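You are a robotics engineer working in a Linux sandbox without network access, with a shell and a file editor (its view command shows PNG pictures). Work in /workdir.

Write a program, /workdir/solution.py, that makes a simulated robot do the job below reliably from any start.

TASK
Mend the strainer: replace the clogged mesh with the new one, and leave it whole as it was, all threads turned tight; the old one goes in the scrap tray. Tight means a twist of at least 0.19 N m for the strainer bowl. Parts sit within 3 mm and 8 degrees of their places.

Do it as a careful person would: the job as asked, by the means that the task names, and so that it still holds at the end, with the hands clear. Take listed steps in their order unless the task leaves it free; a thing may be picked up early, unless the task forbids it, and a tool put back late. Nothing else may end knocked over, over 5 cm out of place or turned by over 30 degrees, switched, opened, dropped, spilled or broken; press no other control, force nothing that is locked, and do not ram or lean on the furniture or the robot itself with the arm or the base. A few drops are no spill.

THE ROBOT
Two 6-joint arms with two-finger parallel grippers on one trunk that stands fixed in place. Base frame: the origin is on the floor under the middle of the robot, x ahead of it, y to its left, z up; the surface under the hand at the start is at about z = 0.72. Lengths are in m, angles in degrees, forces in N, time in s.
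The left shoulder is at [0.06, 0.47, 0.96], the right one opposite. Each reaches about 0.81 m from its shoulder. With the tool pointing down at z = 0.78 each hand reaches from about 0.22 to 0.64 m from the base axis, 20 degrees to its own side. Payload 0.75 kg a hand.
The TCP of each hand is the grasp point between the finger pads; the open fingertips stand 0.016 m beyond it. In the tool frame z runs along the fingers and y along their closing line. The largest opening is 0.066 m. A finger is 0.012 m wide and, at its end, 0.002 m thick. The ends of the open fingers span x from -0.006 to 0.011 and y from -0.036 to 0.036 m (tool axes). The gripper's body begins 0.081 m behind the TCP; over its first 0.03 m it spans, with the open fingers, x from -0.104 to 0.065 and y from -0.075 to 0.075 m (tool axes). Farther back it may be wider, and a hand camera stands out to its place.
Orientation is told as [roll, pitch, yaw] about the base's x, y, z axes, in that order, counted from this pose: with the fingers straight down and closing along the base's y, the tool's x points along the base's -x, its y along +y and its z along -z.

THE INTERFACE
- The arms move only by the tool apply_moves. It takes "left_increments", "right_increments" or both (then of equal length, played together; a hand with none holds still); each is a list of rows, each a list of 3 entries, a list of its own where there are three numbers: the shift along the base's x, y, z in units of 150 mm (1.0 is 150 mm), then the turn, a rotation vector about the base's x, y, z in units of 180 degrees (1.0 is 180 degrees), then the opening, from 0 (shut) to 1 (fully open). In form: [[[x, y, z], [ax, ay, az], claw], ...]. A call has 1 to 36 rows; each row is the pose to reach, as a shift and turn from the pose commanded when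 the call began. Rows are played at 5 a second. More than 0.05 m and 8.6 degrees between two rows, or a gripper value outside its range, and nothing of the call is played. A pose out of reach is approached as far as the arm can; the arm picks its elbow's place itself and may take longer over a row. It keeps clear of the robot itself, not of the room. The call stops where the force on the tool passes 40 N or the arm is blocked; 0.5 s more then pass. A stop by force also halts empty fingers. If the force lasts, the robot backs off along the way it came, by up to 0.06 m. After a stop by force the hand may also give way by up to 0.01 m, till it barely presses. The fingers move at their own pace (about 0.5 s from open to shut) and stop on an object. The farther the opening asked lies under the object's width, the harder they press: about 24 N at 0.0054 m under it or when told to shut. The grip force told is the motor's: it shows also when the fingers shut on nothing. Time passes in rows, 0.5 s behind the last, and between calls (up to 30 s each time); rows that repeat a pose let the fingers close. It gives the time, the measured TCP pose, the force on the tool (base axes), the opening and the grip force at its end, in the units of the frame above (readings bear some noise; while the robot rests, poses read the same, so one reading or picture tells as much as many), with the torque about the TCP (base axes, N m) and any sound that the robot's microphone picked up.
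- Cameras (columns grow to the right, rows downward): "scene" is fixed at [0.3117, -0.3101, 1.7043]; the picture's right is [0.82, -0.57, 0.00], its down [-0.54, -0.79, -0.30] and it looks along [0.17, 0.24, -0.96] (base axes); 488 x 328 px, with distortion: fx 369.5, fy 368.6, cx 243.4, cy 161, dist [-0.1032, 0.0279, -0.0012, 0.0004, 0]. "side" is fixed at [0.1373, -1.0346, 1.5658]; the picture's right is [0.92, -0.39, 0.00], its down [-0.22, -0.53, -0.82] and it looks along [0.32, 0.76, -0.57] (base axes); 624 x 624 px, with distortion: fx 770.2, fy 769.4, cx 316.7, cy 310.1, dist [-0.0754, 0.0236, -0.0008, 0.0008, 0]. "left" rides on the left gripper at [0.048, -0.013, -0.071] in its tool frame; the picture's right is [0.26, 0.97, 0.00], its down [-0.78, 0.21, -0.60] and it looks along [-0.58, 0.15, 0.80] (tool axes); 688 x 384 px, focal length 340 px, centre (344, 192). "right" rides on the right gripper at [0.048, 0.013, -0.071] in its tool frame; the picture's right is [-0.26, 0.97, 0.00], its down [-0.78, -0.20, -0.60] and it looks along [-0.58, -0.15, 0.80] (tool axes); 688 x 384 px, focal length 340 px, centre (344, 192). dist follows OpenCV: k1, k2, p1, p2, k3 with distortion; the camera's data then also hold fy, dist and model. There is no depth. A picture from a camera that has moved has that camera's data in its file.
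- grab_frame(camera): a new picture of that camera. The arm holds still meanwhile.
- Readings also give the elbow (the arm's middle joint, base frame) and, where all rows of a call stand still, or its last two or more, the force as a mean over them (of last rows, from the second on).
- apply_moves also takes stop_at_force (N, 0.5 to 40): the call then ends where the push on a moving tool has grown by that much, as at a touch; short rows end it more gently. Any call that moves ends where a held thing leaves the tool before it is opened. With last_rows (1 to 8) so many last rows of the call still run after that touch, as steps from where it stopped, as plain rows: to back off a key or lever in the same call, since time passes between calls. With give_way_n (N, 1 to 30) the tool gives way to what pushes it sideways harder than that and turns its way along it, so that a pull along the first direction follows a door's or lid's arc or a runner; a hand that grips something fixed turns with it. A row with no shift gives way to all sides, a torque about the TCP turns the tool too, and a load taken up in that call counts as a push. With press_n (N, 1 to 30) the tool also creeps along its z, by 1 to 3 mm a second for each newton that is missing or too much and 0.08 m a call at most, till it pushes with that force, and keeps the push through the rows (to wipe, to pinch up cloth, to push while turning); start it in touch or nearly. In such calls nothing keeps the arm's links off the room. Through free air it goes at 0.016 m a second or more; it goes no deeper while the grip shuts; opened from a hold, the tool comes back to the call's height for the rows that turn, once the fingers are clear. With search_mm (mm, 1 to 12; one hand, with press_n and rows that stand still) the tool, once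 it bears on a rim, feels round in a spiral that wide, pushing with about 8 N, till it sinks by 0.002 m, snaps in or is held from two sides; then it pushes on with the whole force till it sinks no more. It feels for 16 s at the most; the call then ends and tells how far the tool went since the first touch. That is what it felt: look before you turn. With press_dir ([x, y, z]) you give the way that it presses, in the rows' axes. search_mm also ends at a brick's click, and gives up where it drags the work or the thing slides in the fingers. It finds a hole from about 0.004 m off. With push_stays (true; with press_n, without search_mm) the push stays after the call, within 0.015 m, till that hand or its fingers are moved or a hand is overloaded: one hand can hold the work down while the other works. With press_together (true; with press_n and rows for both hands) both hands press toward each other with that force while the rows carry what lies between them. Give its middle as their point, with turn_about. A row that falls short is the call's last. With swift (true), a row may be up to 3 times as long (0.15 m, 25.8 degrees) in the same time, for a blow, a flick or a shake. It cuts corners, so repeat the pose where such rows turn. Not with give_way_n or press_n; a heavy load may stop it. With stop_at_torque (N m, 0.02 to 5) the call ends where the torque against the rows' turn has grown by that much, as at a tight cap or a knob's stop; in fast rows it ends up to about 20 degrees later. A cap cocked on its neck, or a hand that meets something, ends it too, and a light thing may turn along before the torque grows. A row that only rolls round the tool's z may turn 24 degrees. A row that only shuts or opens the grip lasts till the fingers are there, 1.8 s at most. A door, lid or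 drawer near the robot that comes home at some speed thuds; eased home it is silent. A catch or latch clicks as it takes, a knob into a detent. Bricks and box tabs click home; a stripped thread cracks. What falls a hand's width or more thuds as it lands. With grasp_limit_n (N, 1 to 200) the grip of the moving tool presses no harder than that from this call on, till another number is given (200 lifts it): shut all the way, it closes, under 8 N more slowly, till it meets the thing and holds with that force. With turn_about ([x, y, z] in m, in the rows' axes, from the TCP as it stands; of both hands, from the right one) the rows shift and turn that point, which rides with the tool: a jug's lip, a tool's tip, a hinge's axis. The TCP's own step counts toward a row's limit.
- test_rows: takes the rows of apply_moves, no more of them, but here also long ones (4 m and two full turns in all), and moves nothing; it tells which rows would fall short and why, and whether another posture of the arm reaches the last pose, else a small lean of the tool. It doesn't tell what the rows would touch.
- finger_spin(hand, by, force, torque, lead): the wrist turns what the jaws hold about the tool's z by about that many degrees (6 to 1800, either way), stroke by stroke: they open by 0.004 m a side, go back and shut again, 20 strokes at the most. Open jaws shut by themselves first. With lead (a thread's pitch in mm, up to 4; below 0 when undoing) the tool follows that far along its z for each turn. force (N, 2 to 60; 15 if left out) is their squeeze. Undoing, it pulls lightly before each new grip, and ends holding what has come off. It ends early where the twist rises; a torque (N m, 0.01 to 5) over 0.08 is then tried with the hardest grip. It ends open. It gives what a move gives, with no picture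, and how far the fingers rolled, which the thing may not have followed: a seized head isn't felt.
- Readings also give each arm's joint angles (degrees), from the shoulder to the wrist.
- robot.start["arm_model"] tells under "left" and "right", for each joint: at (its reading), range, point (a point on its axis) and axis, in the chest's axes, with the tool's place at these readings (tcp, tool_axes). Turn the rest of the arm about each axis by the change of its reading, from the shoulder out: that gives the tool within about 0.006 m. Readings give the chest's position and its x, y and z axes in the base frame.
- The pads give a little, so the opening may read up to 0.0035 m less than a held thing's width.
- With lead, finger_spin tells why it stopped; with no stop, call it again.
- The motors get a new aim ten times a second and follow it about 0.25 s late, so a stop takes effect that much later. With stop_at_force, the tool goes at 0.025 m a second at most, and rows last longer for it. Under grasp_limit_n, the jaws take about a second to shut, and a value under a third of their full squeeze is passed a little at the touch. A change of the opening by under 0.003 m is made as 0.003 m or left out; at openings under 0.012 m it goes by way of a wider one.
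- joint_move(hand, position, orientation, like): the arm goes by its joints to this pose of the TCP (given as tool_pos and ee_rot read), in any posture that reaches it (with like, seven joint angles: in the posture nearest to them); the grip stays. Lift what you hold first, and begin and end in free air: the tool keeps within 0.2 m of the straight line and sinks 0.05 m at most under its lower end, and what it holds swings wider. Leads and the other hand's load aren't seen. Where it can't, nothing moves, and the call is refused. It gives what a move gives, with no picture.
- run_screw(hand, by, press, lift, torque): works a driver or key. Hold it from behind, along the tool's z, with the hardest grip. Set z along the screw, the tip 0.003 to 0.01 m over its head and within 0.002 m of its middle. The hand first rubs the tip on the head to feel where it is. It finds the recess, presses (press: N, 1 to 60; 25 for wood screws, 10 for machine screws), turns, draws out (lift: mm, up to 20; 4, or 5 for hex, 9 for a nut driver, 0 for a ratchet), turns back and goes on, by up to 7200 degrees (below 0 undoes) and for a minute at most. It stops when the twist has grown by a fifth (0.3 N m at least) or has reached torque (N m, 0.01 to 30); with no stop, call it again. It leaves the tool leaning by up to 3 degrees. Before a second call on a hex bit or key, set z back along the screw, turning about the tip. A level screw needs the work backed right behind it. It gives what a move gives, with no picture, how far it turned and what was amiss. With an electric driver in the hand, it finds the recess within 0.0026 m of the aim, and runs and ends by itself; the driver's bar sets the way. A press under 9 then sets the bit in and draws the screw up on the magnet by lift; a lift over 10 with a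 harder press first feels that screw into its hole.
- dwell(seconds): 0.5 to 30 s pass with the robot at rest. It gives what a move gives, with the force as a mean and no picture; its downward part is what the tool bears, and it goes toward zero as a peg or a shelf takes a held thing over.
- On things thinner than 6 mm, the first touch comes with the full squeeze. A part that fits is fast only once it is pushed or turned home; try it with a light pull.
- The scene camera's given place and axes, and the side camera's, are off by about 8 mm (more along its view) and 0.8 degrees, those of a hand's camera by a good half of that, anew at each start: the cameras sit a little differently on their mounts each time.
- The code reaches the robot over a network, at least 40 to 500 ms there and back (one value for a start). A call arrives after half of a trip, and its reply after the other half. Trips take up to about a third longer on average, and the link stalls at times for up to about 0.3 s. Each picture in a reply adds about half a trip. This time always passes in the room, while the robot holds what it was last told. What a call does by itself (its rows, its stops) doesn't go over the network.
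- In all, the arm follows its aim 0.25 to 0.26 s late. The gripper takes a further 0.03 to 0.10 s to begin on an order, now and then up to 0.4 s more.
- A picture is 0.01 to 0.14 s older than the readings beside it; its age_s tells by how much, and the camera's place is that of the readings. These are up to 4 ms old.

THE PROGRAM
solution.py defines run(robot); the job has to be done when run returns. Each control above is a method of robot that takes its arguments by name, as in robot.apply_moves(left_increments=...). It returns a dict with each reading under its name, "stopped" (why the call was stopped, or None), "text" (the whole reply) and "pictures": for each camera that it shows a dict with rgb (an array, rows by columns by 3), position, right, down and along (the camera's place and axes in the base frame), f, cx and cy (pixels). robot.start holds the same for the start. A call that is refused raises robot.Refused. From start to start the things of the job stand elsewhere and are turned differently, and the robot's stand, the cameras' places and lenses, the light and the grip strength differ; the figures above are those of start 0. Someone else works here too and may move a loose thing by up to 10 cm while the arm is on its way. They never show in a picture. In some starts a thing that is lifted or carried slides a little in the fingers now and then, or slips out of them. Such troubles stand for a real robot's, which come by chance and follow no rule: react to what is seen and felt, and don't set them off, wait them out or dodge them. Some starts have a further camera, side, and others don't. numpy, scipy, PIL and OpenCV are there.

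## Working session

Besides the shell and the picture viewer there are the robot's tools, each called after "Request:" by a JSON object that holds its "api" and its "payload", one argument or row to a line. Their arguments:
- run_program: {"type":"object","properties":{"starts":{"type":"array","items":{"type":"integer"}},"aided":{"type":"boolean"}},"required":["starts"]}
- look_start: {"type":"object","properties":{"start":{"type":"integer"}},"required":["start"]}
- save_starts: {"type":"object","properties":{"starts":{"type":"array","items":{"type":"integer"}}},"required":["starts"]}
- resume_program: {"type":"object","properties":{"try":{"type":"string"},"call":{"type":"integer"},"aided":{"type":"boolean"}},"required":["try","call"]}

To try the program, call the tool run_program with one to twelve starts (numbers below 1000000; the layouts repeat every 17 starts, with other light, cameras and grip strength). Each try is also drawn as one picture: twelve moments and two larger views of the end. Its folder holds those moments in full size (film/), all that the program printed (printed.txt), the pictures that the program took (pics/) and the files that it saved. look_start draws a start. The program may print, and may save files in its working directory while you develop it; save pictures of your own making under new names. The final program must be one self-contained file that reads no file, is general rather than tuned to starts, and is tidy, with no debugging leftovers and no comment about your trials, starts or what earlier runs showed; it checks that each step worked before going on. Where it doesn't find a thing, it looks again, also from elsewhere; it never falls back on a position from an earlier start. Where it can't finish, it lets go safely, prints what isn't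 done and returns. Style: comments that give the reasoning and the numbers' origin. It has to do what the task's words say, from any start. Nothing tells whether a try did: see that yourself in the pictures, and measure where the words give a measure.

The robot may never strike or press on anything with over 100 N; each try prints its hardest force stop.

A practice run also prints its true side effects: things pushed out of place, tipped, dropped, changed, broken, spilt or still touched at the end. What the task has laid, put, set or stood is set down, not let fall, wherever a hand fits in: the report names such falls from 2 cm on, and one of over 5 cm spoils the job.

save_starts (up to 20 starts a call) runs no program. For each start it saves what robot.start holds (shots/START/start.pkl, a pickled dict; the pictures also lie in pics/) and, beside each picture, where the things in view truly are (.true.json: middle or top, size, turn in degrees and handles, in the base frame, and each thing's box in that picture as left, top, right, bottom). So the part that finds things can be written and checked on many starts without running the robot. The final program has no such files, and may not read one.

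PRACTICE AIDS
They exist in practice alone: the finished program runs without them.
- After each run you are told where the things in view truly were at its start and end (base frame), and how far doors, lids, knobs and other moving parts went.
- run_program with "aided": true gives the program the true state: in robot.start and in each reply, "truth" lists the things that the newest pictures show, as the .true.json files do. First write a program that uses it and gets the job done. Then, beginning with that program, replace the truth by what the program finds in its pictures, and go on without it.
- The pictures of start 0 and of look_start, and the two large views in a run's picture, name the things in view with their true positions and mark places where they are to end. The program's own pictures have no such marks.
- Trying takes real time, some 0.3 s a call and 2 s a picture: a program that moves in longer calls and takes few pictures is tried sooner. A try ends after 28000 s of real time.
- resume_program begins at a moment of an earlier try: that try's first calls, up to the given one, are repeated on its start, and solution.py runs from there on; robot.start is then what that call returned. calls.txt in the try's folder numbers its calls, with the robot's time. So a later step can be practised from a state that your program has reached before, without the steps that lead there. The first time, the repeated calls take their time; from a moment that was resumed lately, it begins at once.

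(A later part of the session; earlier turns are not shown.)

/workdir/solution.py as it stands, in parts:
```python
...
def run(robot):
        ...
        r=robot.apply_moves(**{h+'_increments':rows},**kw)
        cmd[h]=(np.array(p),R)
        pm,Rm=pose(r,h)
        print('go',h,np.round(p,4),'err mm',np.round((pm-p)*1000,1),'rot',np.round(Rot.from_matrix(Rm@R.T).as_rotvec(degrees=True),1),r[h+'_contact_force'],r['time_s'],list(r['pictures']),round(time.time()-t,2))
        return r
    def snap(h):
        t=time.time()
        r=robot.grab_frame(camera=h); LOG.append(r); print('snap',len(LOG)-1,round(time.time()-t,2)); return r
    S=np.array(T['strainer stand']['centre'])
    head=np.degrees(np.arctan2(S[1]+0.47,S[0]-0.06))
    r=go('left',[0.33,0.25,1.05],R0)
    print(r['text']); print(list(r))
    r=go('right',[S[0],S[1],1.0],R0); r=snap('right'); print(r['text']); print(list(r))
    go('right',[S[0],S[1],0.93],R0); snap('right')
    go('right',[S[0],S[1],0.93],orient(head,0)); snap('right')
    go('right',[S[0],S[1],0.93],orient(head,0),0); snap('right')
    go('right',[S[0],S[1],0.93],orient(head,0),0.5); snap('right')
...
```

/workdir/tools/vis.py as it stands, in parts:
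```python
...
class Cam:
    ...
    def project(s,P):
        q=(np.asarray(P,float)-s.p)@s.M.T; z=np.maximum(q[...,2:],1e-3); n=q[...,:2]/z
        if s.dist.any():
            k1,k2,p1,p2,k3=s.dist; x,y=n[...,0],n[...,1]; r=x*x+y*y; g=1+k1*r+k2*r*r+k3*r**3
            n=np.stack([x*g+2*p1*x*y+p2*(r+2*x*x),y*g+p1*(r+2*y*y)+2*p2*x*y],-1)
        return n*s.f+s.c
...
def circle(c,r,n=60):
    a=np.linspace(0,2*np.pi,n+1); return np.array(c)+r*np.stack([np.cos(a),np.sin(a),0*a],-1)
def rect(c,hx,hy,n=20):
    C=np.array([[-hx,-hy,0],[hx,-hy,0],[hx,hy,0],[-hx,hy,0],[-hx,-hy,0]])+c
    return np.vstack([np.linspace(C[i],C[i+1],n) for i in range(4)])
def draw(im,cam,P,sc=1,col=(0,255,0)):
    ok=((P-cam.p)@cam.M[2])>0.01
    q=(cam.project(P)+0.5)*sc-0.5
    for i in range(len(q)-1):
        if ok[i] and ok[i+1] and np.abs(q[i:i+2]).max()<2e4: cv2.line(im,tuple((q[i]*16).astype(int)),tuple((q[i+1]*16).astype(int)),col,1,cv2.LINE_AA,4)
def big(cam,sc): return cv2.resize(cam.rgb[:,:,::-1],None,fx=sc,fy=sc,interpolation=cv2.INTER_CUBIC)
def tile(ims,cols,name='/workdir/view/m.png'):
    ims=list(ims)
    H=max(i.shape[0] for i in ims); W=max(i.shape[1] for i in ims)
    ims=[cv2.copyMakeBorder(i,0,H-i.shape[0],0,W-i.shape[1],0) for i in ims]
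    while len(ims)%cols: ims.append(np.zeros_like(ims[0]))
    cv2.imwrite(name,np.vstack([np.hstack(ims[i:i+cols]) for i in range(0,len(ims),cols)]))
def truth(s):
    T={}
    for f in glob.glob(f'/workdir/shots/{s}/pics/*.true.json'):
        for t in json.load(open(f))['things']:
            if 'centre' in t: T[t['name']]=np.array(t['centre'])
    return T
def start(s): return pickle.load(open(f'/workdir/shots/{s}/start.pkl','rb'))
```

View /workdir/view/m.png

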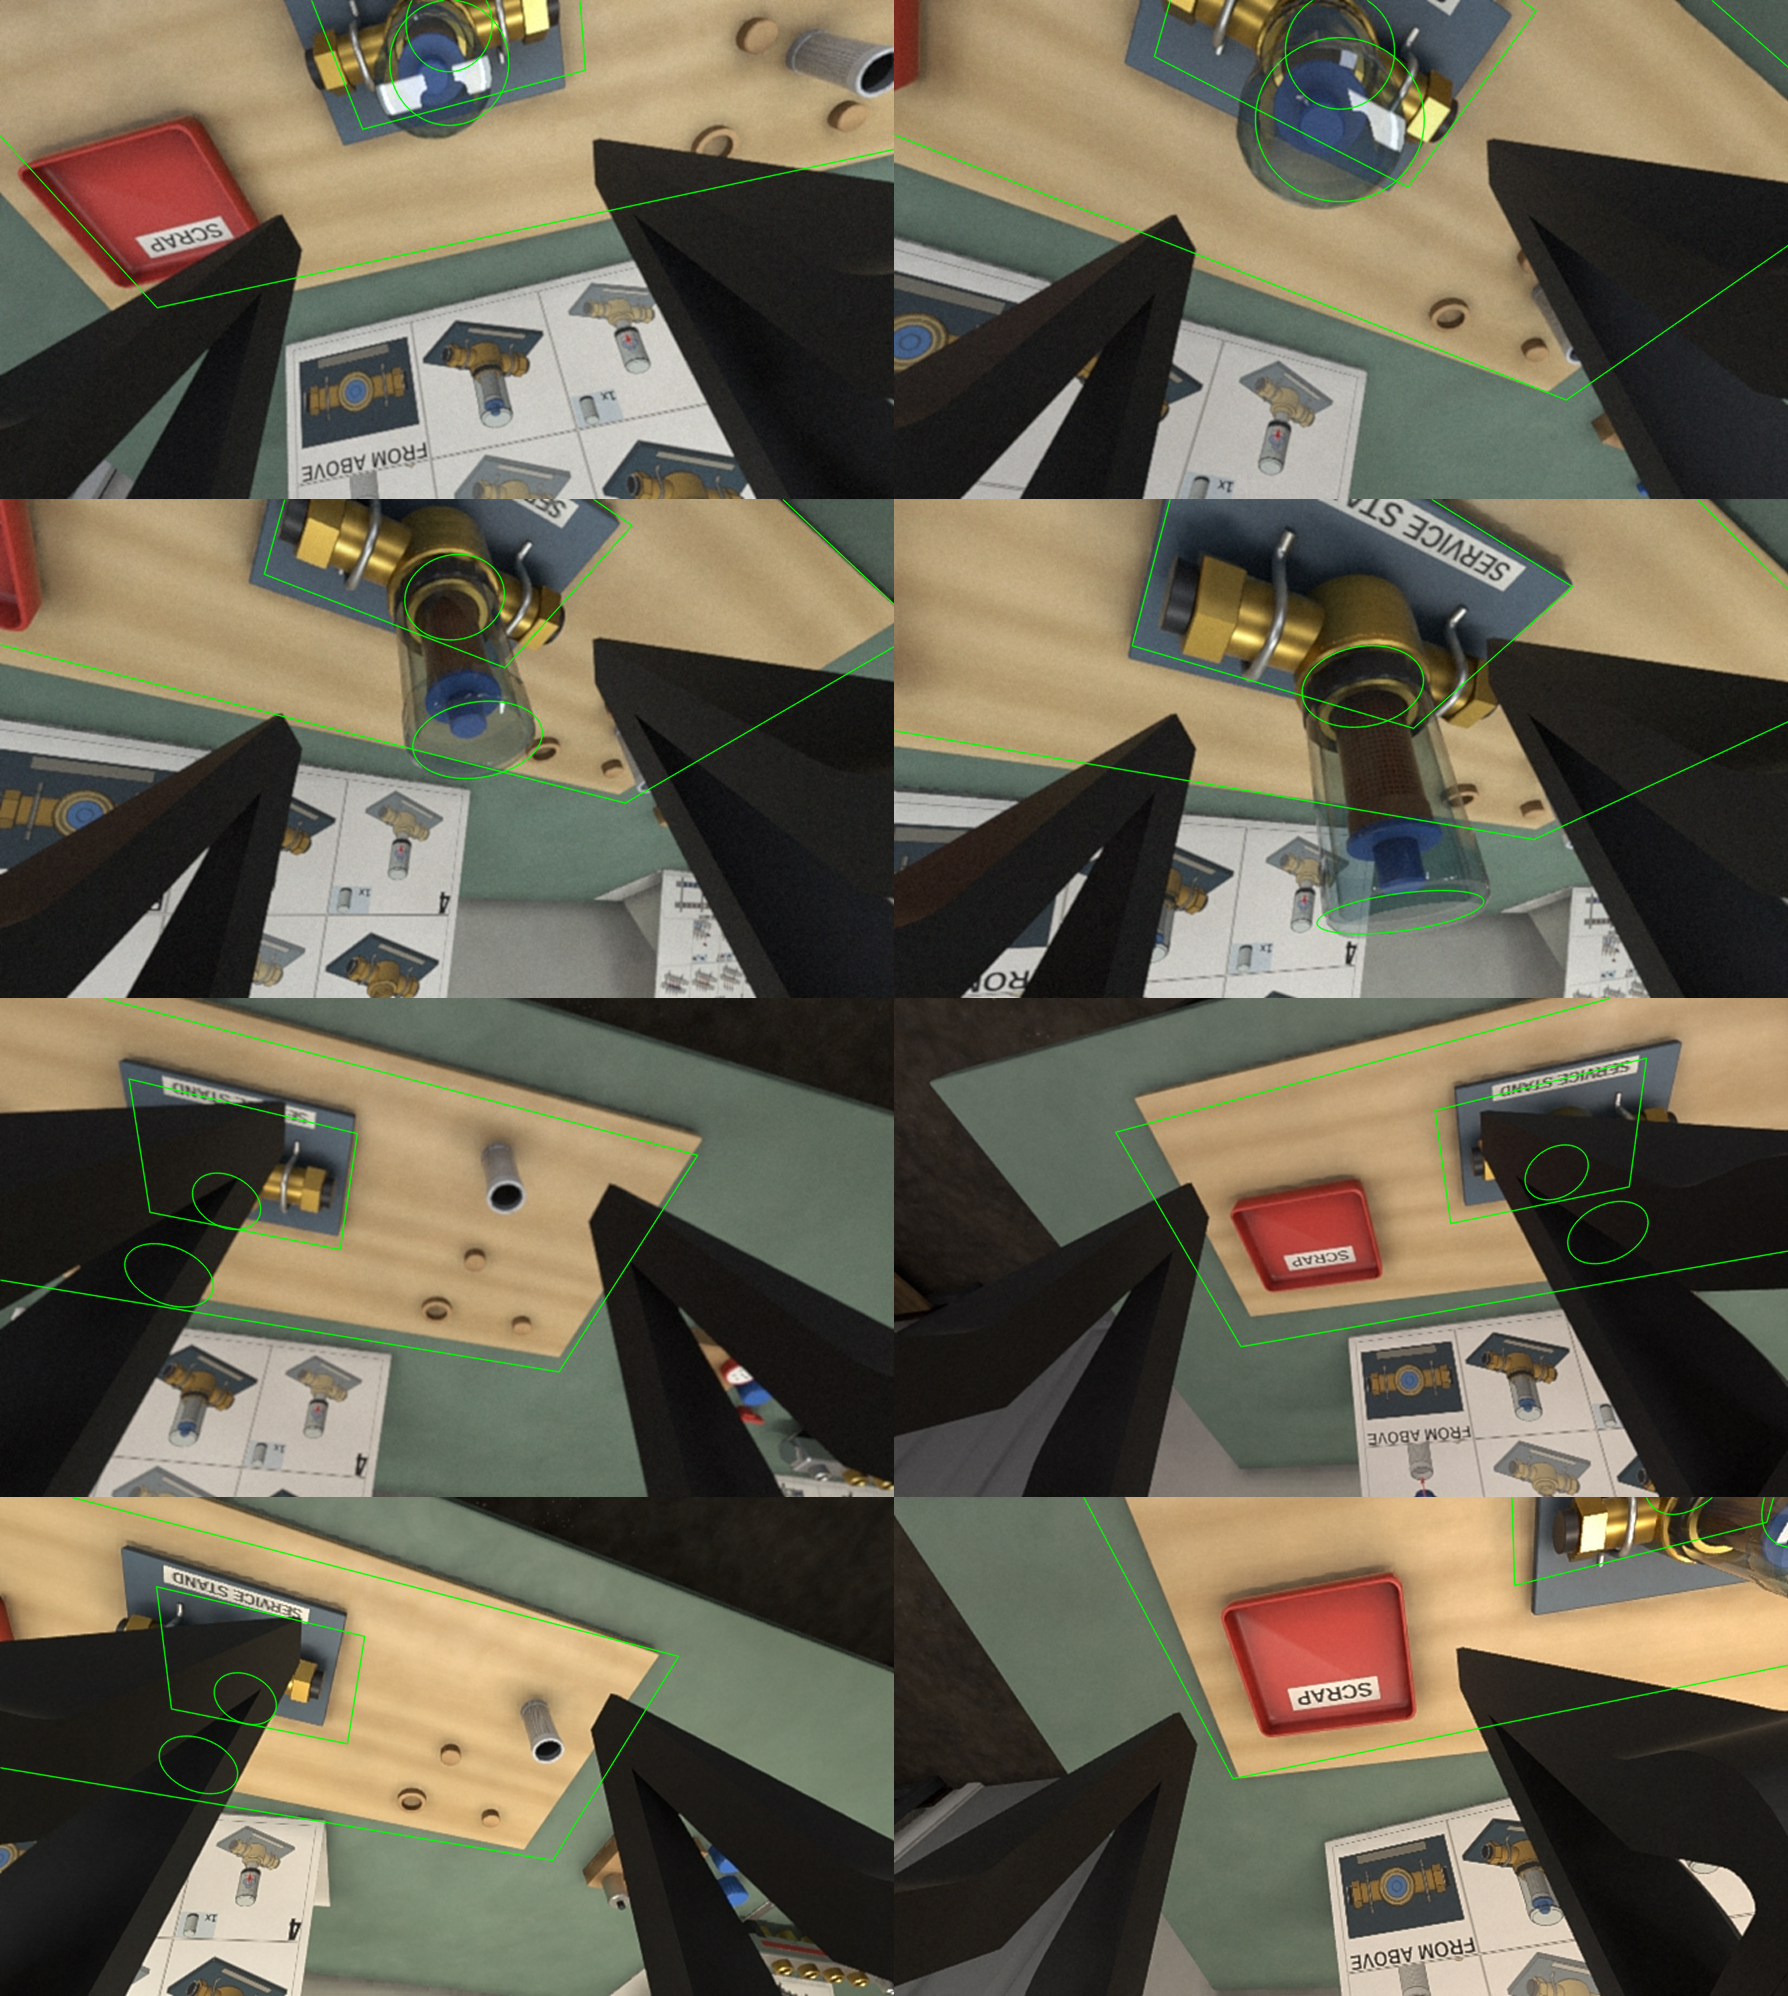

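```bash
cd /workdir; cat > /tmp/a.py <<'E'
import sys; sys.path.insert(0,'/workdir/tools')
from vis import *
R0=np.diag([-1.,1,-1])
for s in range(0,17,3):
    st=start(s)
    for h in ('left','right'):
        c=Cam(st['pictures'][h]); p=np.array(st[h+'_tool_pos']); R=Rot.from_euler('xyz',st[h+'_ee_rot'],degrees=True).as_matrix()@R0
        print(s,h,np.round((c.p-p)@R,4),np.round(c.M@R,3).ravel(),c.f,c.c)
L=pickle.load(open('/workdir/runs/002_start3/log.pkl','rb'))
a=big(Cam(L[6]['pictures']['right']),3)[:1050,500:1600]
b=big(Cam(start(5)['pictures']['left']),3)[:1050,200:1600]
tile([np.hstack([a,b])],1)
E
python3 /tmp/a.py
```

```text
0 left [ 0.0477 -0.0125 -0.0707] [ 0.255  0.967  0.002 -0.776  0.206 -0.596 -0.577  0.15   0.803] [339.7 339.7] [344. 192.]
0 right [ 0.0475  0.0131 -0.0707] [-0.256  0.967  0.002 -0.776 -0.204 -0.597 -0.577 -0.154  0.802] [339.7 339.7] [344. 192.]
3 left [ 0.0481 -0.0123 -0.0704] [ 0.256  0.967 -0.001 -0.775  0.205 -0.597 -0.577  0.154  0.802] [339.7 339.7] [344. 192.]
3 right [ 0.048   0.0135 -0.0708] [-0.256  0.967 -0.    -0.776 -0.205 -0.596 -0.577 -0.152  0.803] [339.7 339.7] [344. 192.]
6 left [ 0.0486 -0.0126 -0.0704] [ 0.257  0.967  0.001 -0.776  0.207 -0.596 -0.577  0.152  0.803] [339.7 339.7] [344. 192.]
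6 right [ 0.0483  0.0124 -0.0709] [-0.257  0.966  0.002 -0.776 -0.205 -0.597 -0.576 -0.155  0.803] [339.7 339.7] [344. 192.]
9 left [ 0.0484 -0.0125 -0.0701] [ 0.256  0.967 -0.001 -0.776  0.205 -0.597 -0.577  0.154  0.802] [339.7 339.7] [344. 192.]
9 right [ 0.0487  0.0135 -0.0705] [-0.255  0.967 -0.    -0.777 -0.205 -0.596 -0.576 -0.151  0.803] [339.7 339.7] [344. 192.]
12 left [ 0.0481 -0.0125 -0.0704] [ 0.257  0.966 -0.002 -0.776  0.205 -0.597 -0.576  0.154  0.803] [339.7 339.7] [344. 192.]
12 right [ 0.0474  0.0132 -0.0707] [-0.256  0.967 -0.001 -0.775 -0.206 -0.597 -0.578 -0.152  0.802] [339.7 339.7] [344. 192.]
15 left [ 0.048  -0.0129 -0.0707] [ 0.255  0.967 -0.    -0.776  0.204 -0.596 -0.577  0.152  0.803] [339.7 339.7] [344. 192.]
15 right [ 0.0484  0.0121 -0.0709] [-0.256  0.967 -0.001 -0.777 -0.206 -0.595 -0.576 -0.152  0.803] [339.7 339.7] [344. 192.]
```

View /workdir/view/m.png

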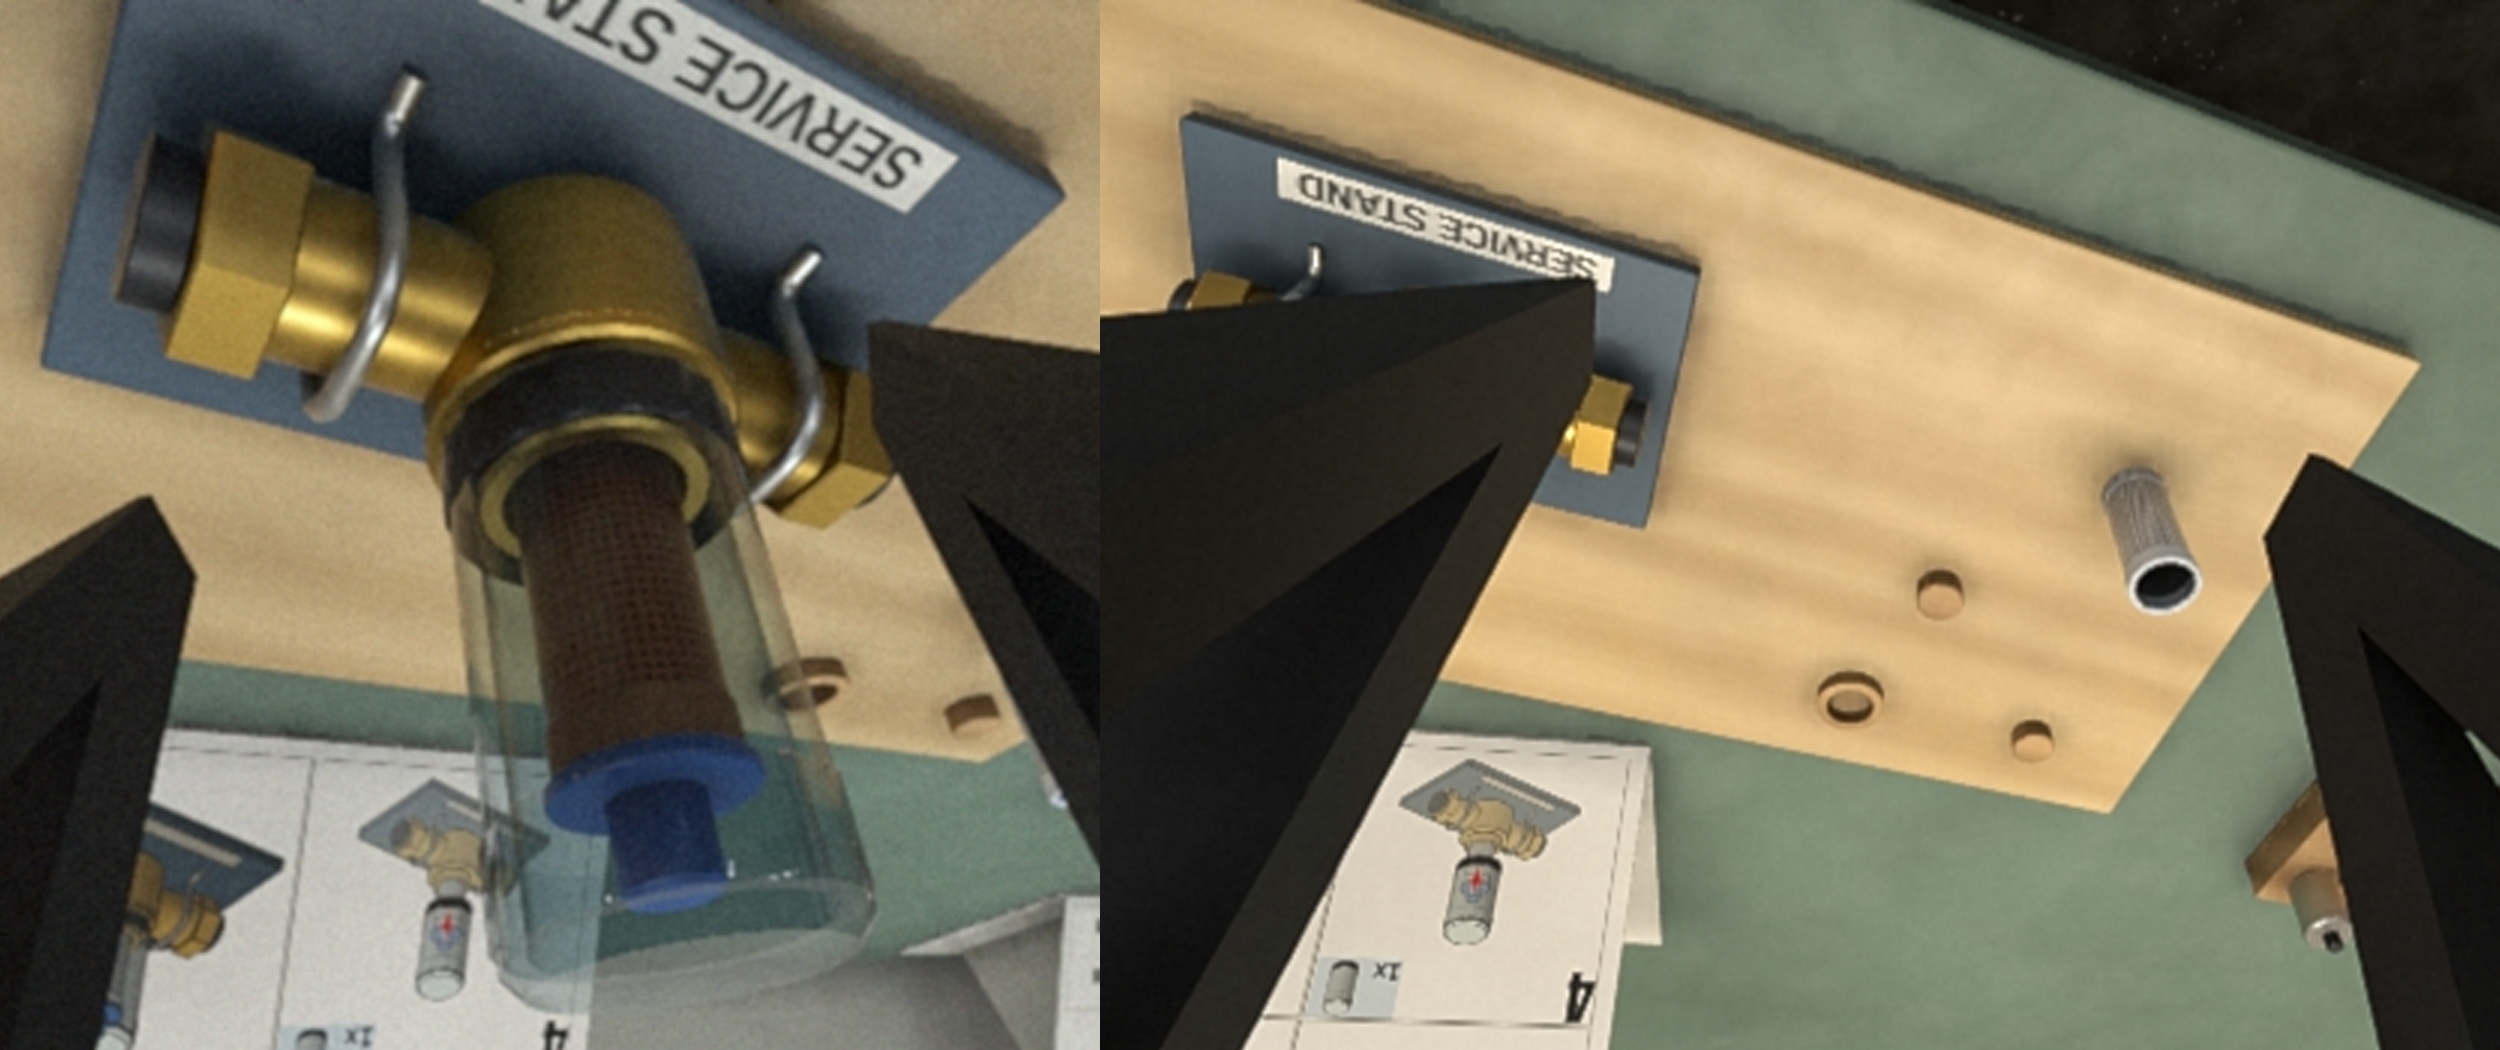

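```bash
cd /workdir; cat > /tmp/a.py <<'E'
import sys; sys.path.insert(0,'/workdir/tools')
from vis import *
ims=[]
for s in range(17):
    st=start(s); S=truth(s)['strainer stand']*[1,1,0]
    for h in ('left','right'):
        c=Cam(st['pictures'][h]); im=cv2.resize(c.rgb[:,:,::-1],None,fx=.5,fy=.5,interpolation=cv2.INTER_AREA)
        cv2.putText(im,str(s),(5,20),0,0.6,(0,255,255),2); ims.append(im)
tile(ims,6)
E
python3 /tmp/a.py
```

```text
(no output)
```

View /workdir/view/m.png

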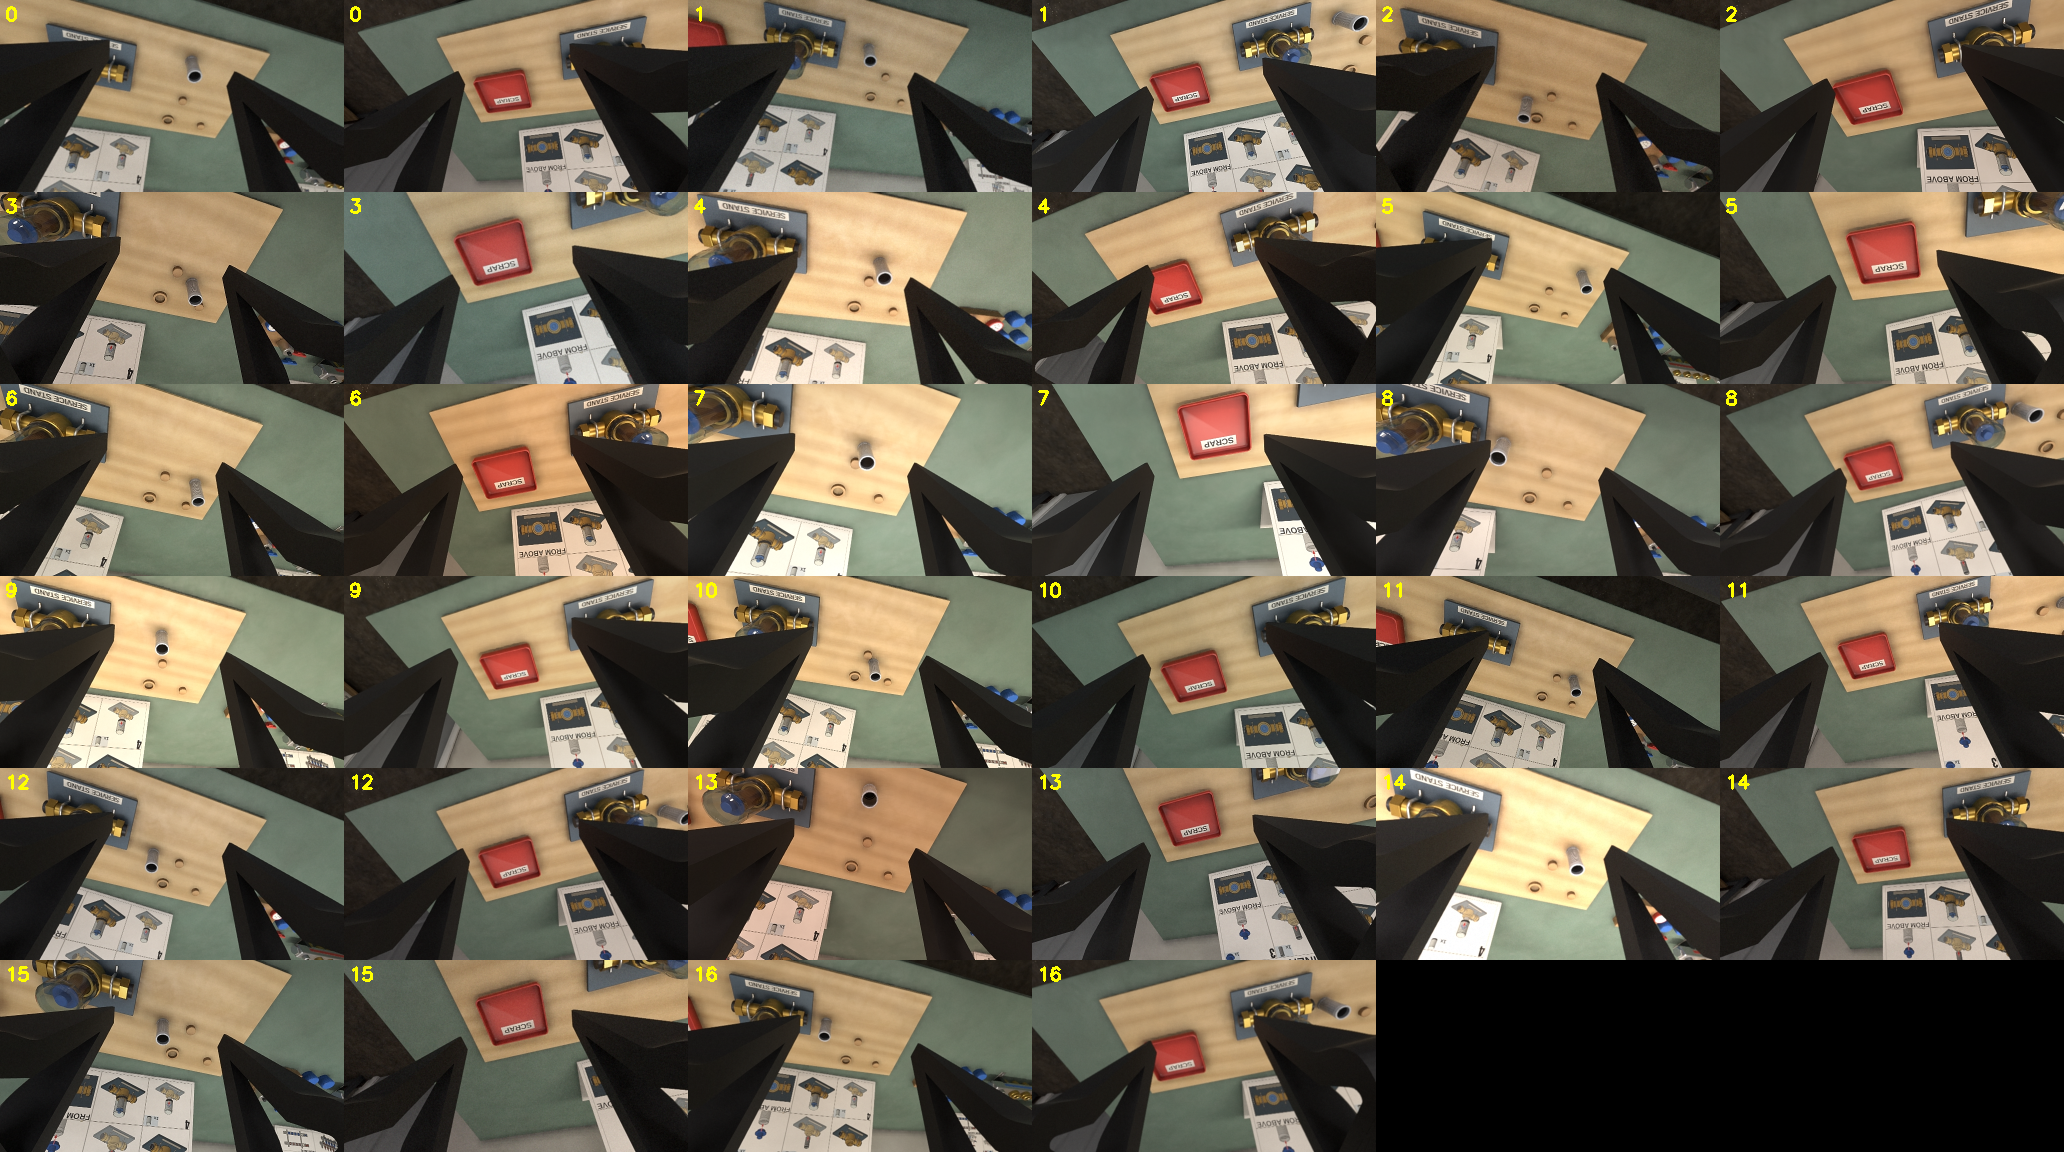

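Request:
{"api": "save_starts", "payload": {
  "starts": [17,18,19,20,21,22,23,24,25,26,27,28,29,30,31,32,33,34,35,36]
}}

```text
shots/17: start.pkl, pics/000_scene.true.json, pics/000_right.true.json, pics/000_left.true.json, pics/000_side.true.json
shots/18: start.pkl, pics/000_scene.true.json, pics/000_right.true.json, pics/000_left.true.json, pics/000_side.true.json
shots/19: start.pkl, pics/000_scene.true.json, pics/000_right.true.json, pics/000_left.true.json, pics/000_side.true.json
shots/20: start.pkl, pics/000_scene.true.json, pics/000_right.true.json, pics/000_left.true.json, pics/000_side.true.json
shots/21: start.pkl, pics/000_scene.true.json, pics/000_right.true.json, pics/000_left.true.json, pics/000_side.true.json
shots/22: start.pkl, pics/000_scene.true.json, pics/000_right.true.json, pics/000_left.true.json, pics/000_side.true.json
shots/23: start.pkl, pics/000_scene.true.json, pics/000_right.true.json, pics/000_left.true.json, pics/000_side.true.json
shots/24: start.pkl, pics/000_scene.true.json, pics/000_right.true.json, pics/000_left.true.json, pics/000_side.true.json
shots/25: start.pkl, pics/000_scene.true.json, pics/000_right.true.json, pics/000_left.true.json, pics/000_side.true.json
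shots/26: start.pkl, pics/000_scene.true.json, pics/000_right.true.json, pics/000_left.true.json, pics/000_side.true.json
shots/27: start.pkl, pics/000_scene.true.json, pics/000_right.true.json, pics/000_left.true.json, pics/000_side.true.json
shots/28: start.pkl, pics/000_scene.true.json, pics/000_right.true.json, pics/000_left.true.json, pics/000_side.true.json
shots/29: start.pkl, pics/000_scene.true.json, pics/000_right.true.json, pics/000_left.true.json, pics/000_side.true.json
shots/30: start.pkl, pics/000_scene.true.json, pics/000_right.true.json, pics/000_left.true.json, pics/000_side.true.json
shots/31: start.pkl, pics/000_scene.true.json, pics/000_right.true.json, pics/000_left.true.json, pics/000_side.true.json
shots/32: start.pkl, pics/000_scene.true.json, pics/000_right.true.json, pics/000_left.true.json, pics/000_side.true.json
shots/33: start.pkl, pics/000_scene.true.json, pics/000_right.true.json, pics/000_left.true.json, pics/000_side.true.json
shots/34: start.pkl, pics/000_scene.true.json, pics/000_right.true.json, pics/000_left.true.json, pics/000_side.true.json
shots/35: start.pkl, pics/000_scene.true.json, pics/000_right.true.json, pics/000_left.true.json, pics/000_side.true.json
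shots/36: start.pkl, pics/000_scene.true.json, pics/000_right.true.json, pics/000_left.true.json, pics/000_side.true.json
```

Request:
{"api": "save_starts", "payload": {
  "starts": [37,38,39,40,41,42,43,44,45,46,47,48,49,50,51,52,53,54,55,56]
}}

```text
shots/37: start.pkl, pics/000_scene.true.json, pics/000_right.true.json, pics/000_left.true.json, pics/000_side.true.json
shots/38: start.pkl, pics/000_scene.true.json, pics/000_right.true.json, pics/000_left.true.json, pics/000_side.true.json
shots/39: start.pkl, pics/000_scene.true.json, pics/000_right.true.json, pics/000_left.true.json, pics/000_side.true.json
shots/40: start.pkl, pics/000_scene.true.json, pics/000_right.true.json, pics/000_left.true.json, pics/000_side.true.json
shots/41: start.pkl, pics/000_scene.true.json, pics/000_right.true.json, pics/000_left.true.json, pics/000_side.true.json
shots/42: start.pkl, pics/000_scene.true.json, pics/000_right.true.json, pics/000_left.true.json, pics/000_side.true.json
shots/43: start.pkl, pics/000_scene.true.json, pics/000_right.true.json, pics/000_left.true.json, pics/000_side.true.json
shots/44: start.pkl, pics/000_scene.true.json, pics/000_right.true.json, pics/000_left.true.json, pics/000_side.true.json
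shots/45: start.pkl, pics/000_scene.true.json, pics/000_right.true.json, pics/000_left.true.json, pics/000_side.true.json
shots/46: start.pkl, pics/000_scene.true.json, pics/000_right.true.json, pics/000_left.true.json, pics/000_side.true.json
shots/47: start.pkl, pics/000_scene.true.json, pics/000_right.true.json, pics/000_left.true.json, pics/000_side.true.json
shots/48: start.pkl, pics/000_scene.true.json, pics/000_right.true.json, pics/000_left.true.json, pics/000_side.true.json
shots/49: start.pkl, pics/000_scene.true.json, pics/000_right.true.json, pics/000_left.true.json, pics/000_side.true.json
shots/50: start.pkl, pics/000_scene.true.json, pics/000_right.true.json, pics/000_left.true.json, pics/000_side.true.json
shots/51: start.pkl, pics/000_scene.true.json, pics/000_right.true.json, pics/000_left.true.json, pics/000_side.true.json
shots/52: start.pkl, pics/000_scene.true.json, pics/000_right.true.json, pics/000_left.true.json, pics/000_side.true.json
shots/53: start.pkl, pics/000_scene.true.json, pics/000_right.true.json, pics/000_left.true.json, pics/000_side.true.json
shots/54: start.pkl, pics/000_scene.true.json, pics/000_right.true.json, pics/000_left.true.json, pics/000_side.true.json
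shots/55: start.pkl, pics/000_scene.true.json, pics/000_right.true.json, pics/000_left.true.json, pics/000_side.true.json
shots/56: start.pkl, pics/000_scene.true.json, pics/000_right.true.json, pics/000_left.true.json, pics/000_side.true.json
```

```bash
cd /workdir; cat > tools/efit.py <<'E'
from vis import *
import copy
def sample(img,P):
    sh=P.shape[:-1]; Q=P.reshape(sh[0],-1,2).astype(np.float32)
    return cv2.remap(img,Q[...,0],Q[...,1],cv2.INTER_LINEAR,borderMode=cv2.BORDER_REPLICATE).reshape(sh+(-1,))
def prep(cam):
    cam.img=cam.rgb.astype(np.float32); return cam
def find_edges(cam,pts,nrm,step,reach):
    """normal points from inside to outside; step=log(inside)-log(outside)"""
    R=int(reach)+4; t=np.arange(-R,R+1); tan=nrm[:,::-1]*[1,-1]
    P=pts[:,None,None]+t[None,:,None,None]*nrm[:,None,None]+np.array([-1.5,0,1.5])[None,None,:,None]*tan[:,None,None]
    prof=sample(cam.img,P).mean(2); lg=np.log(prof+10)
    d=(lg[:,1:-7]+lg[:,2:-6]+lg[:,3:-5]-lg[:,5:-3]-lg[:,6:-2]-lg[:,7:-1])/3
    tt=t[4:-4]
    size=np.linalg.norm(step,axis=1,keepdims=True); e=step/size
    al=np.einsum('ntc,nc->nt',d,e); ac=np.linalg.norm(d-al[...,None]*e[:,None],axis=2)
    rel=al/size
    sc=np.clip(rel,0,None)*np.exp(-0.5*(ac/(0.08+0.15*np.abs(al)))**2)
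    sc=np.where(rel>1,sc/np.maximum(rel,1)**2.5,sc)
    H,W=cam.img.shape[:2]; C=P[:,4:-4,1]
    sc*= (C[...,0]>3)&(C[...,0]<W-4)&(C[...,1]>3)&(C[...,1]<H-4)
    k=(sc*np.exp(-0.5*(tt/(reach+1))**2)).argmax(1); n=np.arange(len(pts)); q=sc[n,k]
    g=-np.einsum('ntc,nc->nt',np.gradient(prof,axis=1),e); g=np.clip(g,0,None)
    w=np.arange(-2,3); k=k+4
    k=k+w[g[n[:,None],k[:,None]+w].argmax(1)]
    G=g[n[:,None],k[:,None]+w]; G=np.clip(G-0.35*G[:,2:3],0,None)+1e-9
    return t[k]+(G*w).sum(1)/G.sum(1),q,d[n,np.clip(k-4,0,len(tt)-1)]
def moved(cam,x):
    c=copy.copy(cam); c.p=cam.p+x[:3]; c.M=cam.M@Rot.from_rotvec(x[3:6]).as_matrix().T; return c
def to2d(cam,P,T):
    a=cam.project(P); b=cam.project(P+1e-4*T)-a; b/=np.linalg.norm(b,axis=1,keepdims=True)+1e-12
    return a,b[:,::-1]*[-1,1]
def fit(cam,model,sigma,reaches,x0=None,px=1.0):
    sigma=np.array(sigma,float); x=np.zeros(len(sigma)) if x0 is None else np.array(x0,float); H,W=cam.img.shape[:2]
    for reach in reaches:
        pts,nrm,step,ok=model(x)
        ok=ok&(pts[:,0]>3)&(pts[:,0]<W-4)&(pts[:,1]>3)&(pts[:,1]<H-4)
        idx=np.flatnonzero(ok); n=nrm[idx]
        off,q,d=find_edges(cam,pts[idx],n,step[idx],reach); tg=pts[idx]+n*off[:,None]
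        J=np.stack([((model(x+np.eye(len(x))[i]*1e-5)[0][idx]-pts[idx])*n).sum(1)/1e-5 for i in range(len(x))],1)
        dx=np.zeros(len(x)); w0=np.clip((q-0.15)/0.35,0,1)
        for s in (reach,reach/2,reach/3,max(reach/5,.5),max(reach/8,.5),max(reach/8,.5)):
            r=J@dx-off; w=w0/(1+(r/s)**2)**2/px**2
            A=J.T@(J*w[:,None])+np.diag(1/sigma**2)
            dx=np.linalg.solve(A,J.T@(w*off)-x/sigma**2)
        x=x+dx; r=J@dx-off
    return dict(x=x,cov=np.linalg.inv(A),idx=idx,tg=tg,r=r,w=w*px**2,q=q,d=d,n=n)
def rect_edges(c,hx,hy,ztop,zbot,eye,gap,sil):
    """outline points, tangents (counter-clockwise from above), side id"""
    C=np.array([[-hx,-hy],[hx,-hy],[hx,hy],[-hx,hy],[-hx,-hy]])+c[:2]; P=[];T=[];I=[]
    for i in range(4):
        d=C[i+1]-C[i]; L=np.linalg.norm(d); d/=L; n=gap[i%2]
        out=np.array([d[1],-d[0]]); facing=(eye[:2]-C[i])@out>0
        p=C[i]+np.outer((np.arange(n)+.5)/n*L,d)
        P.append(np.c_[p,np.full(n,zbot if facing and sil else ztop)]); T.append(np.tile([*d,0],(n,1))); I.append(np.full(n,i+4*facing))
    return np.vstack(P),np.vstack(T),np.concatenate(I)
STEP={0:(.53,.27,.08),1:(-1.0,-.66,-.17),2:(1.0,.8,.58)}
G0=dict(zp=.738,lx=-.047,lhx=.0085,lhy=.055,phx=.06,phy=.085,zb=.732,ly=0.,bhx=.15,bhy=.37)
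def kit_edges(S,eye,G=G0):
    a=rect_edges(S+[.04,0,0],G['bhx'],G['bhy'],G['zb'],.72,eye,(40,100),False)
    b=rect_edges(S,G['phx'],G['phy'],G['zp'],G['zb'],eye,(30,42),True)
    c=rect_edges(S+[G['lx'],G['ly'],0],G['lhx'],G['lhy'],G['zp']+.0003,0,eye,(4,28),False)
    P=np.vstack([a[0],b[0],c[0]]); T=np.vstack([a[1],b[1],c[1]]); I=np.concatenate([a[2],b[2]+10,c[2]+20])
    st=np.array([STEP[i//10] for i in I]); st[(I>=4)&(I<8)]=(.8,.8,.7)
    return P,T,I,st
def kit_fit(cam,S,G=G0,reaches=(45,30,16,8,4,3)):
    P,T,I,st=kit_edges(S,cam.p,G)
    def model(x):
        c=moved(cam,x); p,n=to2d(c,P,T); return p,n,st,((P-c.p)@c.M[2])>0.03
    f=fit(cam,model,[.01]*3+[.07]*3,reaches); f['I']=I[f['idx']]; f['cam']=moved(cam,f['x']); return f
def show(f,S,sc=1.3,G=G0):
    c=f['cam']; im=big(c,sc)
    draw(im,c,rect(S+[0.04,0,0.732],0.15,0.37),sc); draw(im,c,rect(S+[0,0,G['zp']],0.06,0.085),sc); draw(im,c,circle(S+[0,0,0.875],0.025),sc)
    for p,w in zip(f['tg'],f['w']): cv2.circle(im,tuple((((p+.5)*sc-.5)*16).astype(int)),24,(0,0,255) if w>.3 else (255,0,255),-1,cv2.LINE_AA,4)
    return im
E
cat > /tmp/a.py <<'E'
import sys; sys.path.insert(0,'/workdir/tools')
from efit import *
np.set_printoptions(precision=2,suppress=True,linewidth=200)
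L=pickle.load(open('/workdir/runs/002_start3/log.pkl','rb'))
ims=[]
S=np.array([0.413,-0.13,0])
for k in range(8):
    f=kit_fit(prep(Cam(L[k]['pictures']['right'])),S); print(k,f['x'][:3]*1000,np.degrees(f['x'][3:]),np.sqrt(np.diag(f['cov']))[:3]*1000,(f['w']>.3).sum(),len(f['w']))
    if k in(0,2,5,6): ims.append(show(f,S,1))
for s in (13,14,7,6):
    for h in ('left','right'):
        S=truth(s)['strainer stand']*[1,1,0]
        f=kit_fit(prep(Cam(start(s)['pictures'][h])),S); print(s,h,f['x'][:3]*1000,np.degrees(f['x'][3:]),np.sqrt(np.diag(f['cov']))[:3]*1000,(f['w']>.3).sum(),len(f['w']))
        ims.append(show(f,S,1))
tile(ims,3)
E
python3 /tmp/a.py
```

```text
0 [-12.26  -1.09  -9.38] [ 2.61 -0.93  0.82] [1.25 0.88 1.09] 91 199
1 [-10.51  -1.38  -9.69] [ 2.61 -1.06  0.27] [0.78 0.61 0.71] 87 187
2 [-9.86 -3.57 -7.3 ] [ 2.73 -0.22  0.25] [0.79 0.49 0.83] 128 217
3 [-11.24  -4.72 -10.76] [ 3.28 -0.83  0.63] [0.86 0.67 0.67] 71 216
4 [-11.06  -3.98 -10.68] [ 3.12 -0.79  0.63] [0.74 0.65 0.65] 100 216
5 [-10.47   1.14 -12.71] [ 1.97 -1.42 -0.69] [0.65 0.61 0.83] 123 242
6 [ -1.81  -2.99 -10.88] [ 2.09 -0.93 -0.56] [0.33 0.41 0.54] 89 271
7 [ -5.    -8.9  -11.24] [ 1.7  -2.36 -0.15] [0.93 1.07 0.52] 67 206
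13 left [-11.91   8.48  -1.74] [-3.9   0.34 -0.5 ] [1.49 2.24 0.75] 103 238
13 right [-7.94 -4.37  5.56] [ 0.22 -0.19  0.54] [1.88 2.32 1.03] 124 183
14 left [ 5.11 -4.81 -8.  ] [1.52 0.09 3.48] [0.7  0.89 0.58] 141 337
14 right [-0.83  5.3  -5.14] [-3.91 -0.58  2.26] [1.16 1.5  0.82] 176 356
7 left [ 3.17 15.66  0.53] [1.05 2.56 1.03] [1.28 1.98 0.66] 94 192
7 right [-6.38 -9.49 -3.19] [-1.26  0.63  3.3 ] [2.4  3.92 1.04] 95 138
6 left [-5.34 -1.93 -4.6 ] [ 0.82 -2.45  2.1 ] [0.75 1.09 0.63] 148 326
6 right [-3.11 -0.01 -2.45] [0.9  1.15 1.05] [1.02 1.71 0.73] 141 341
```

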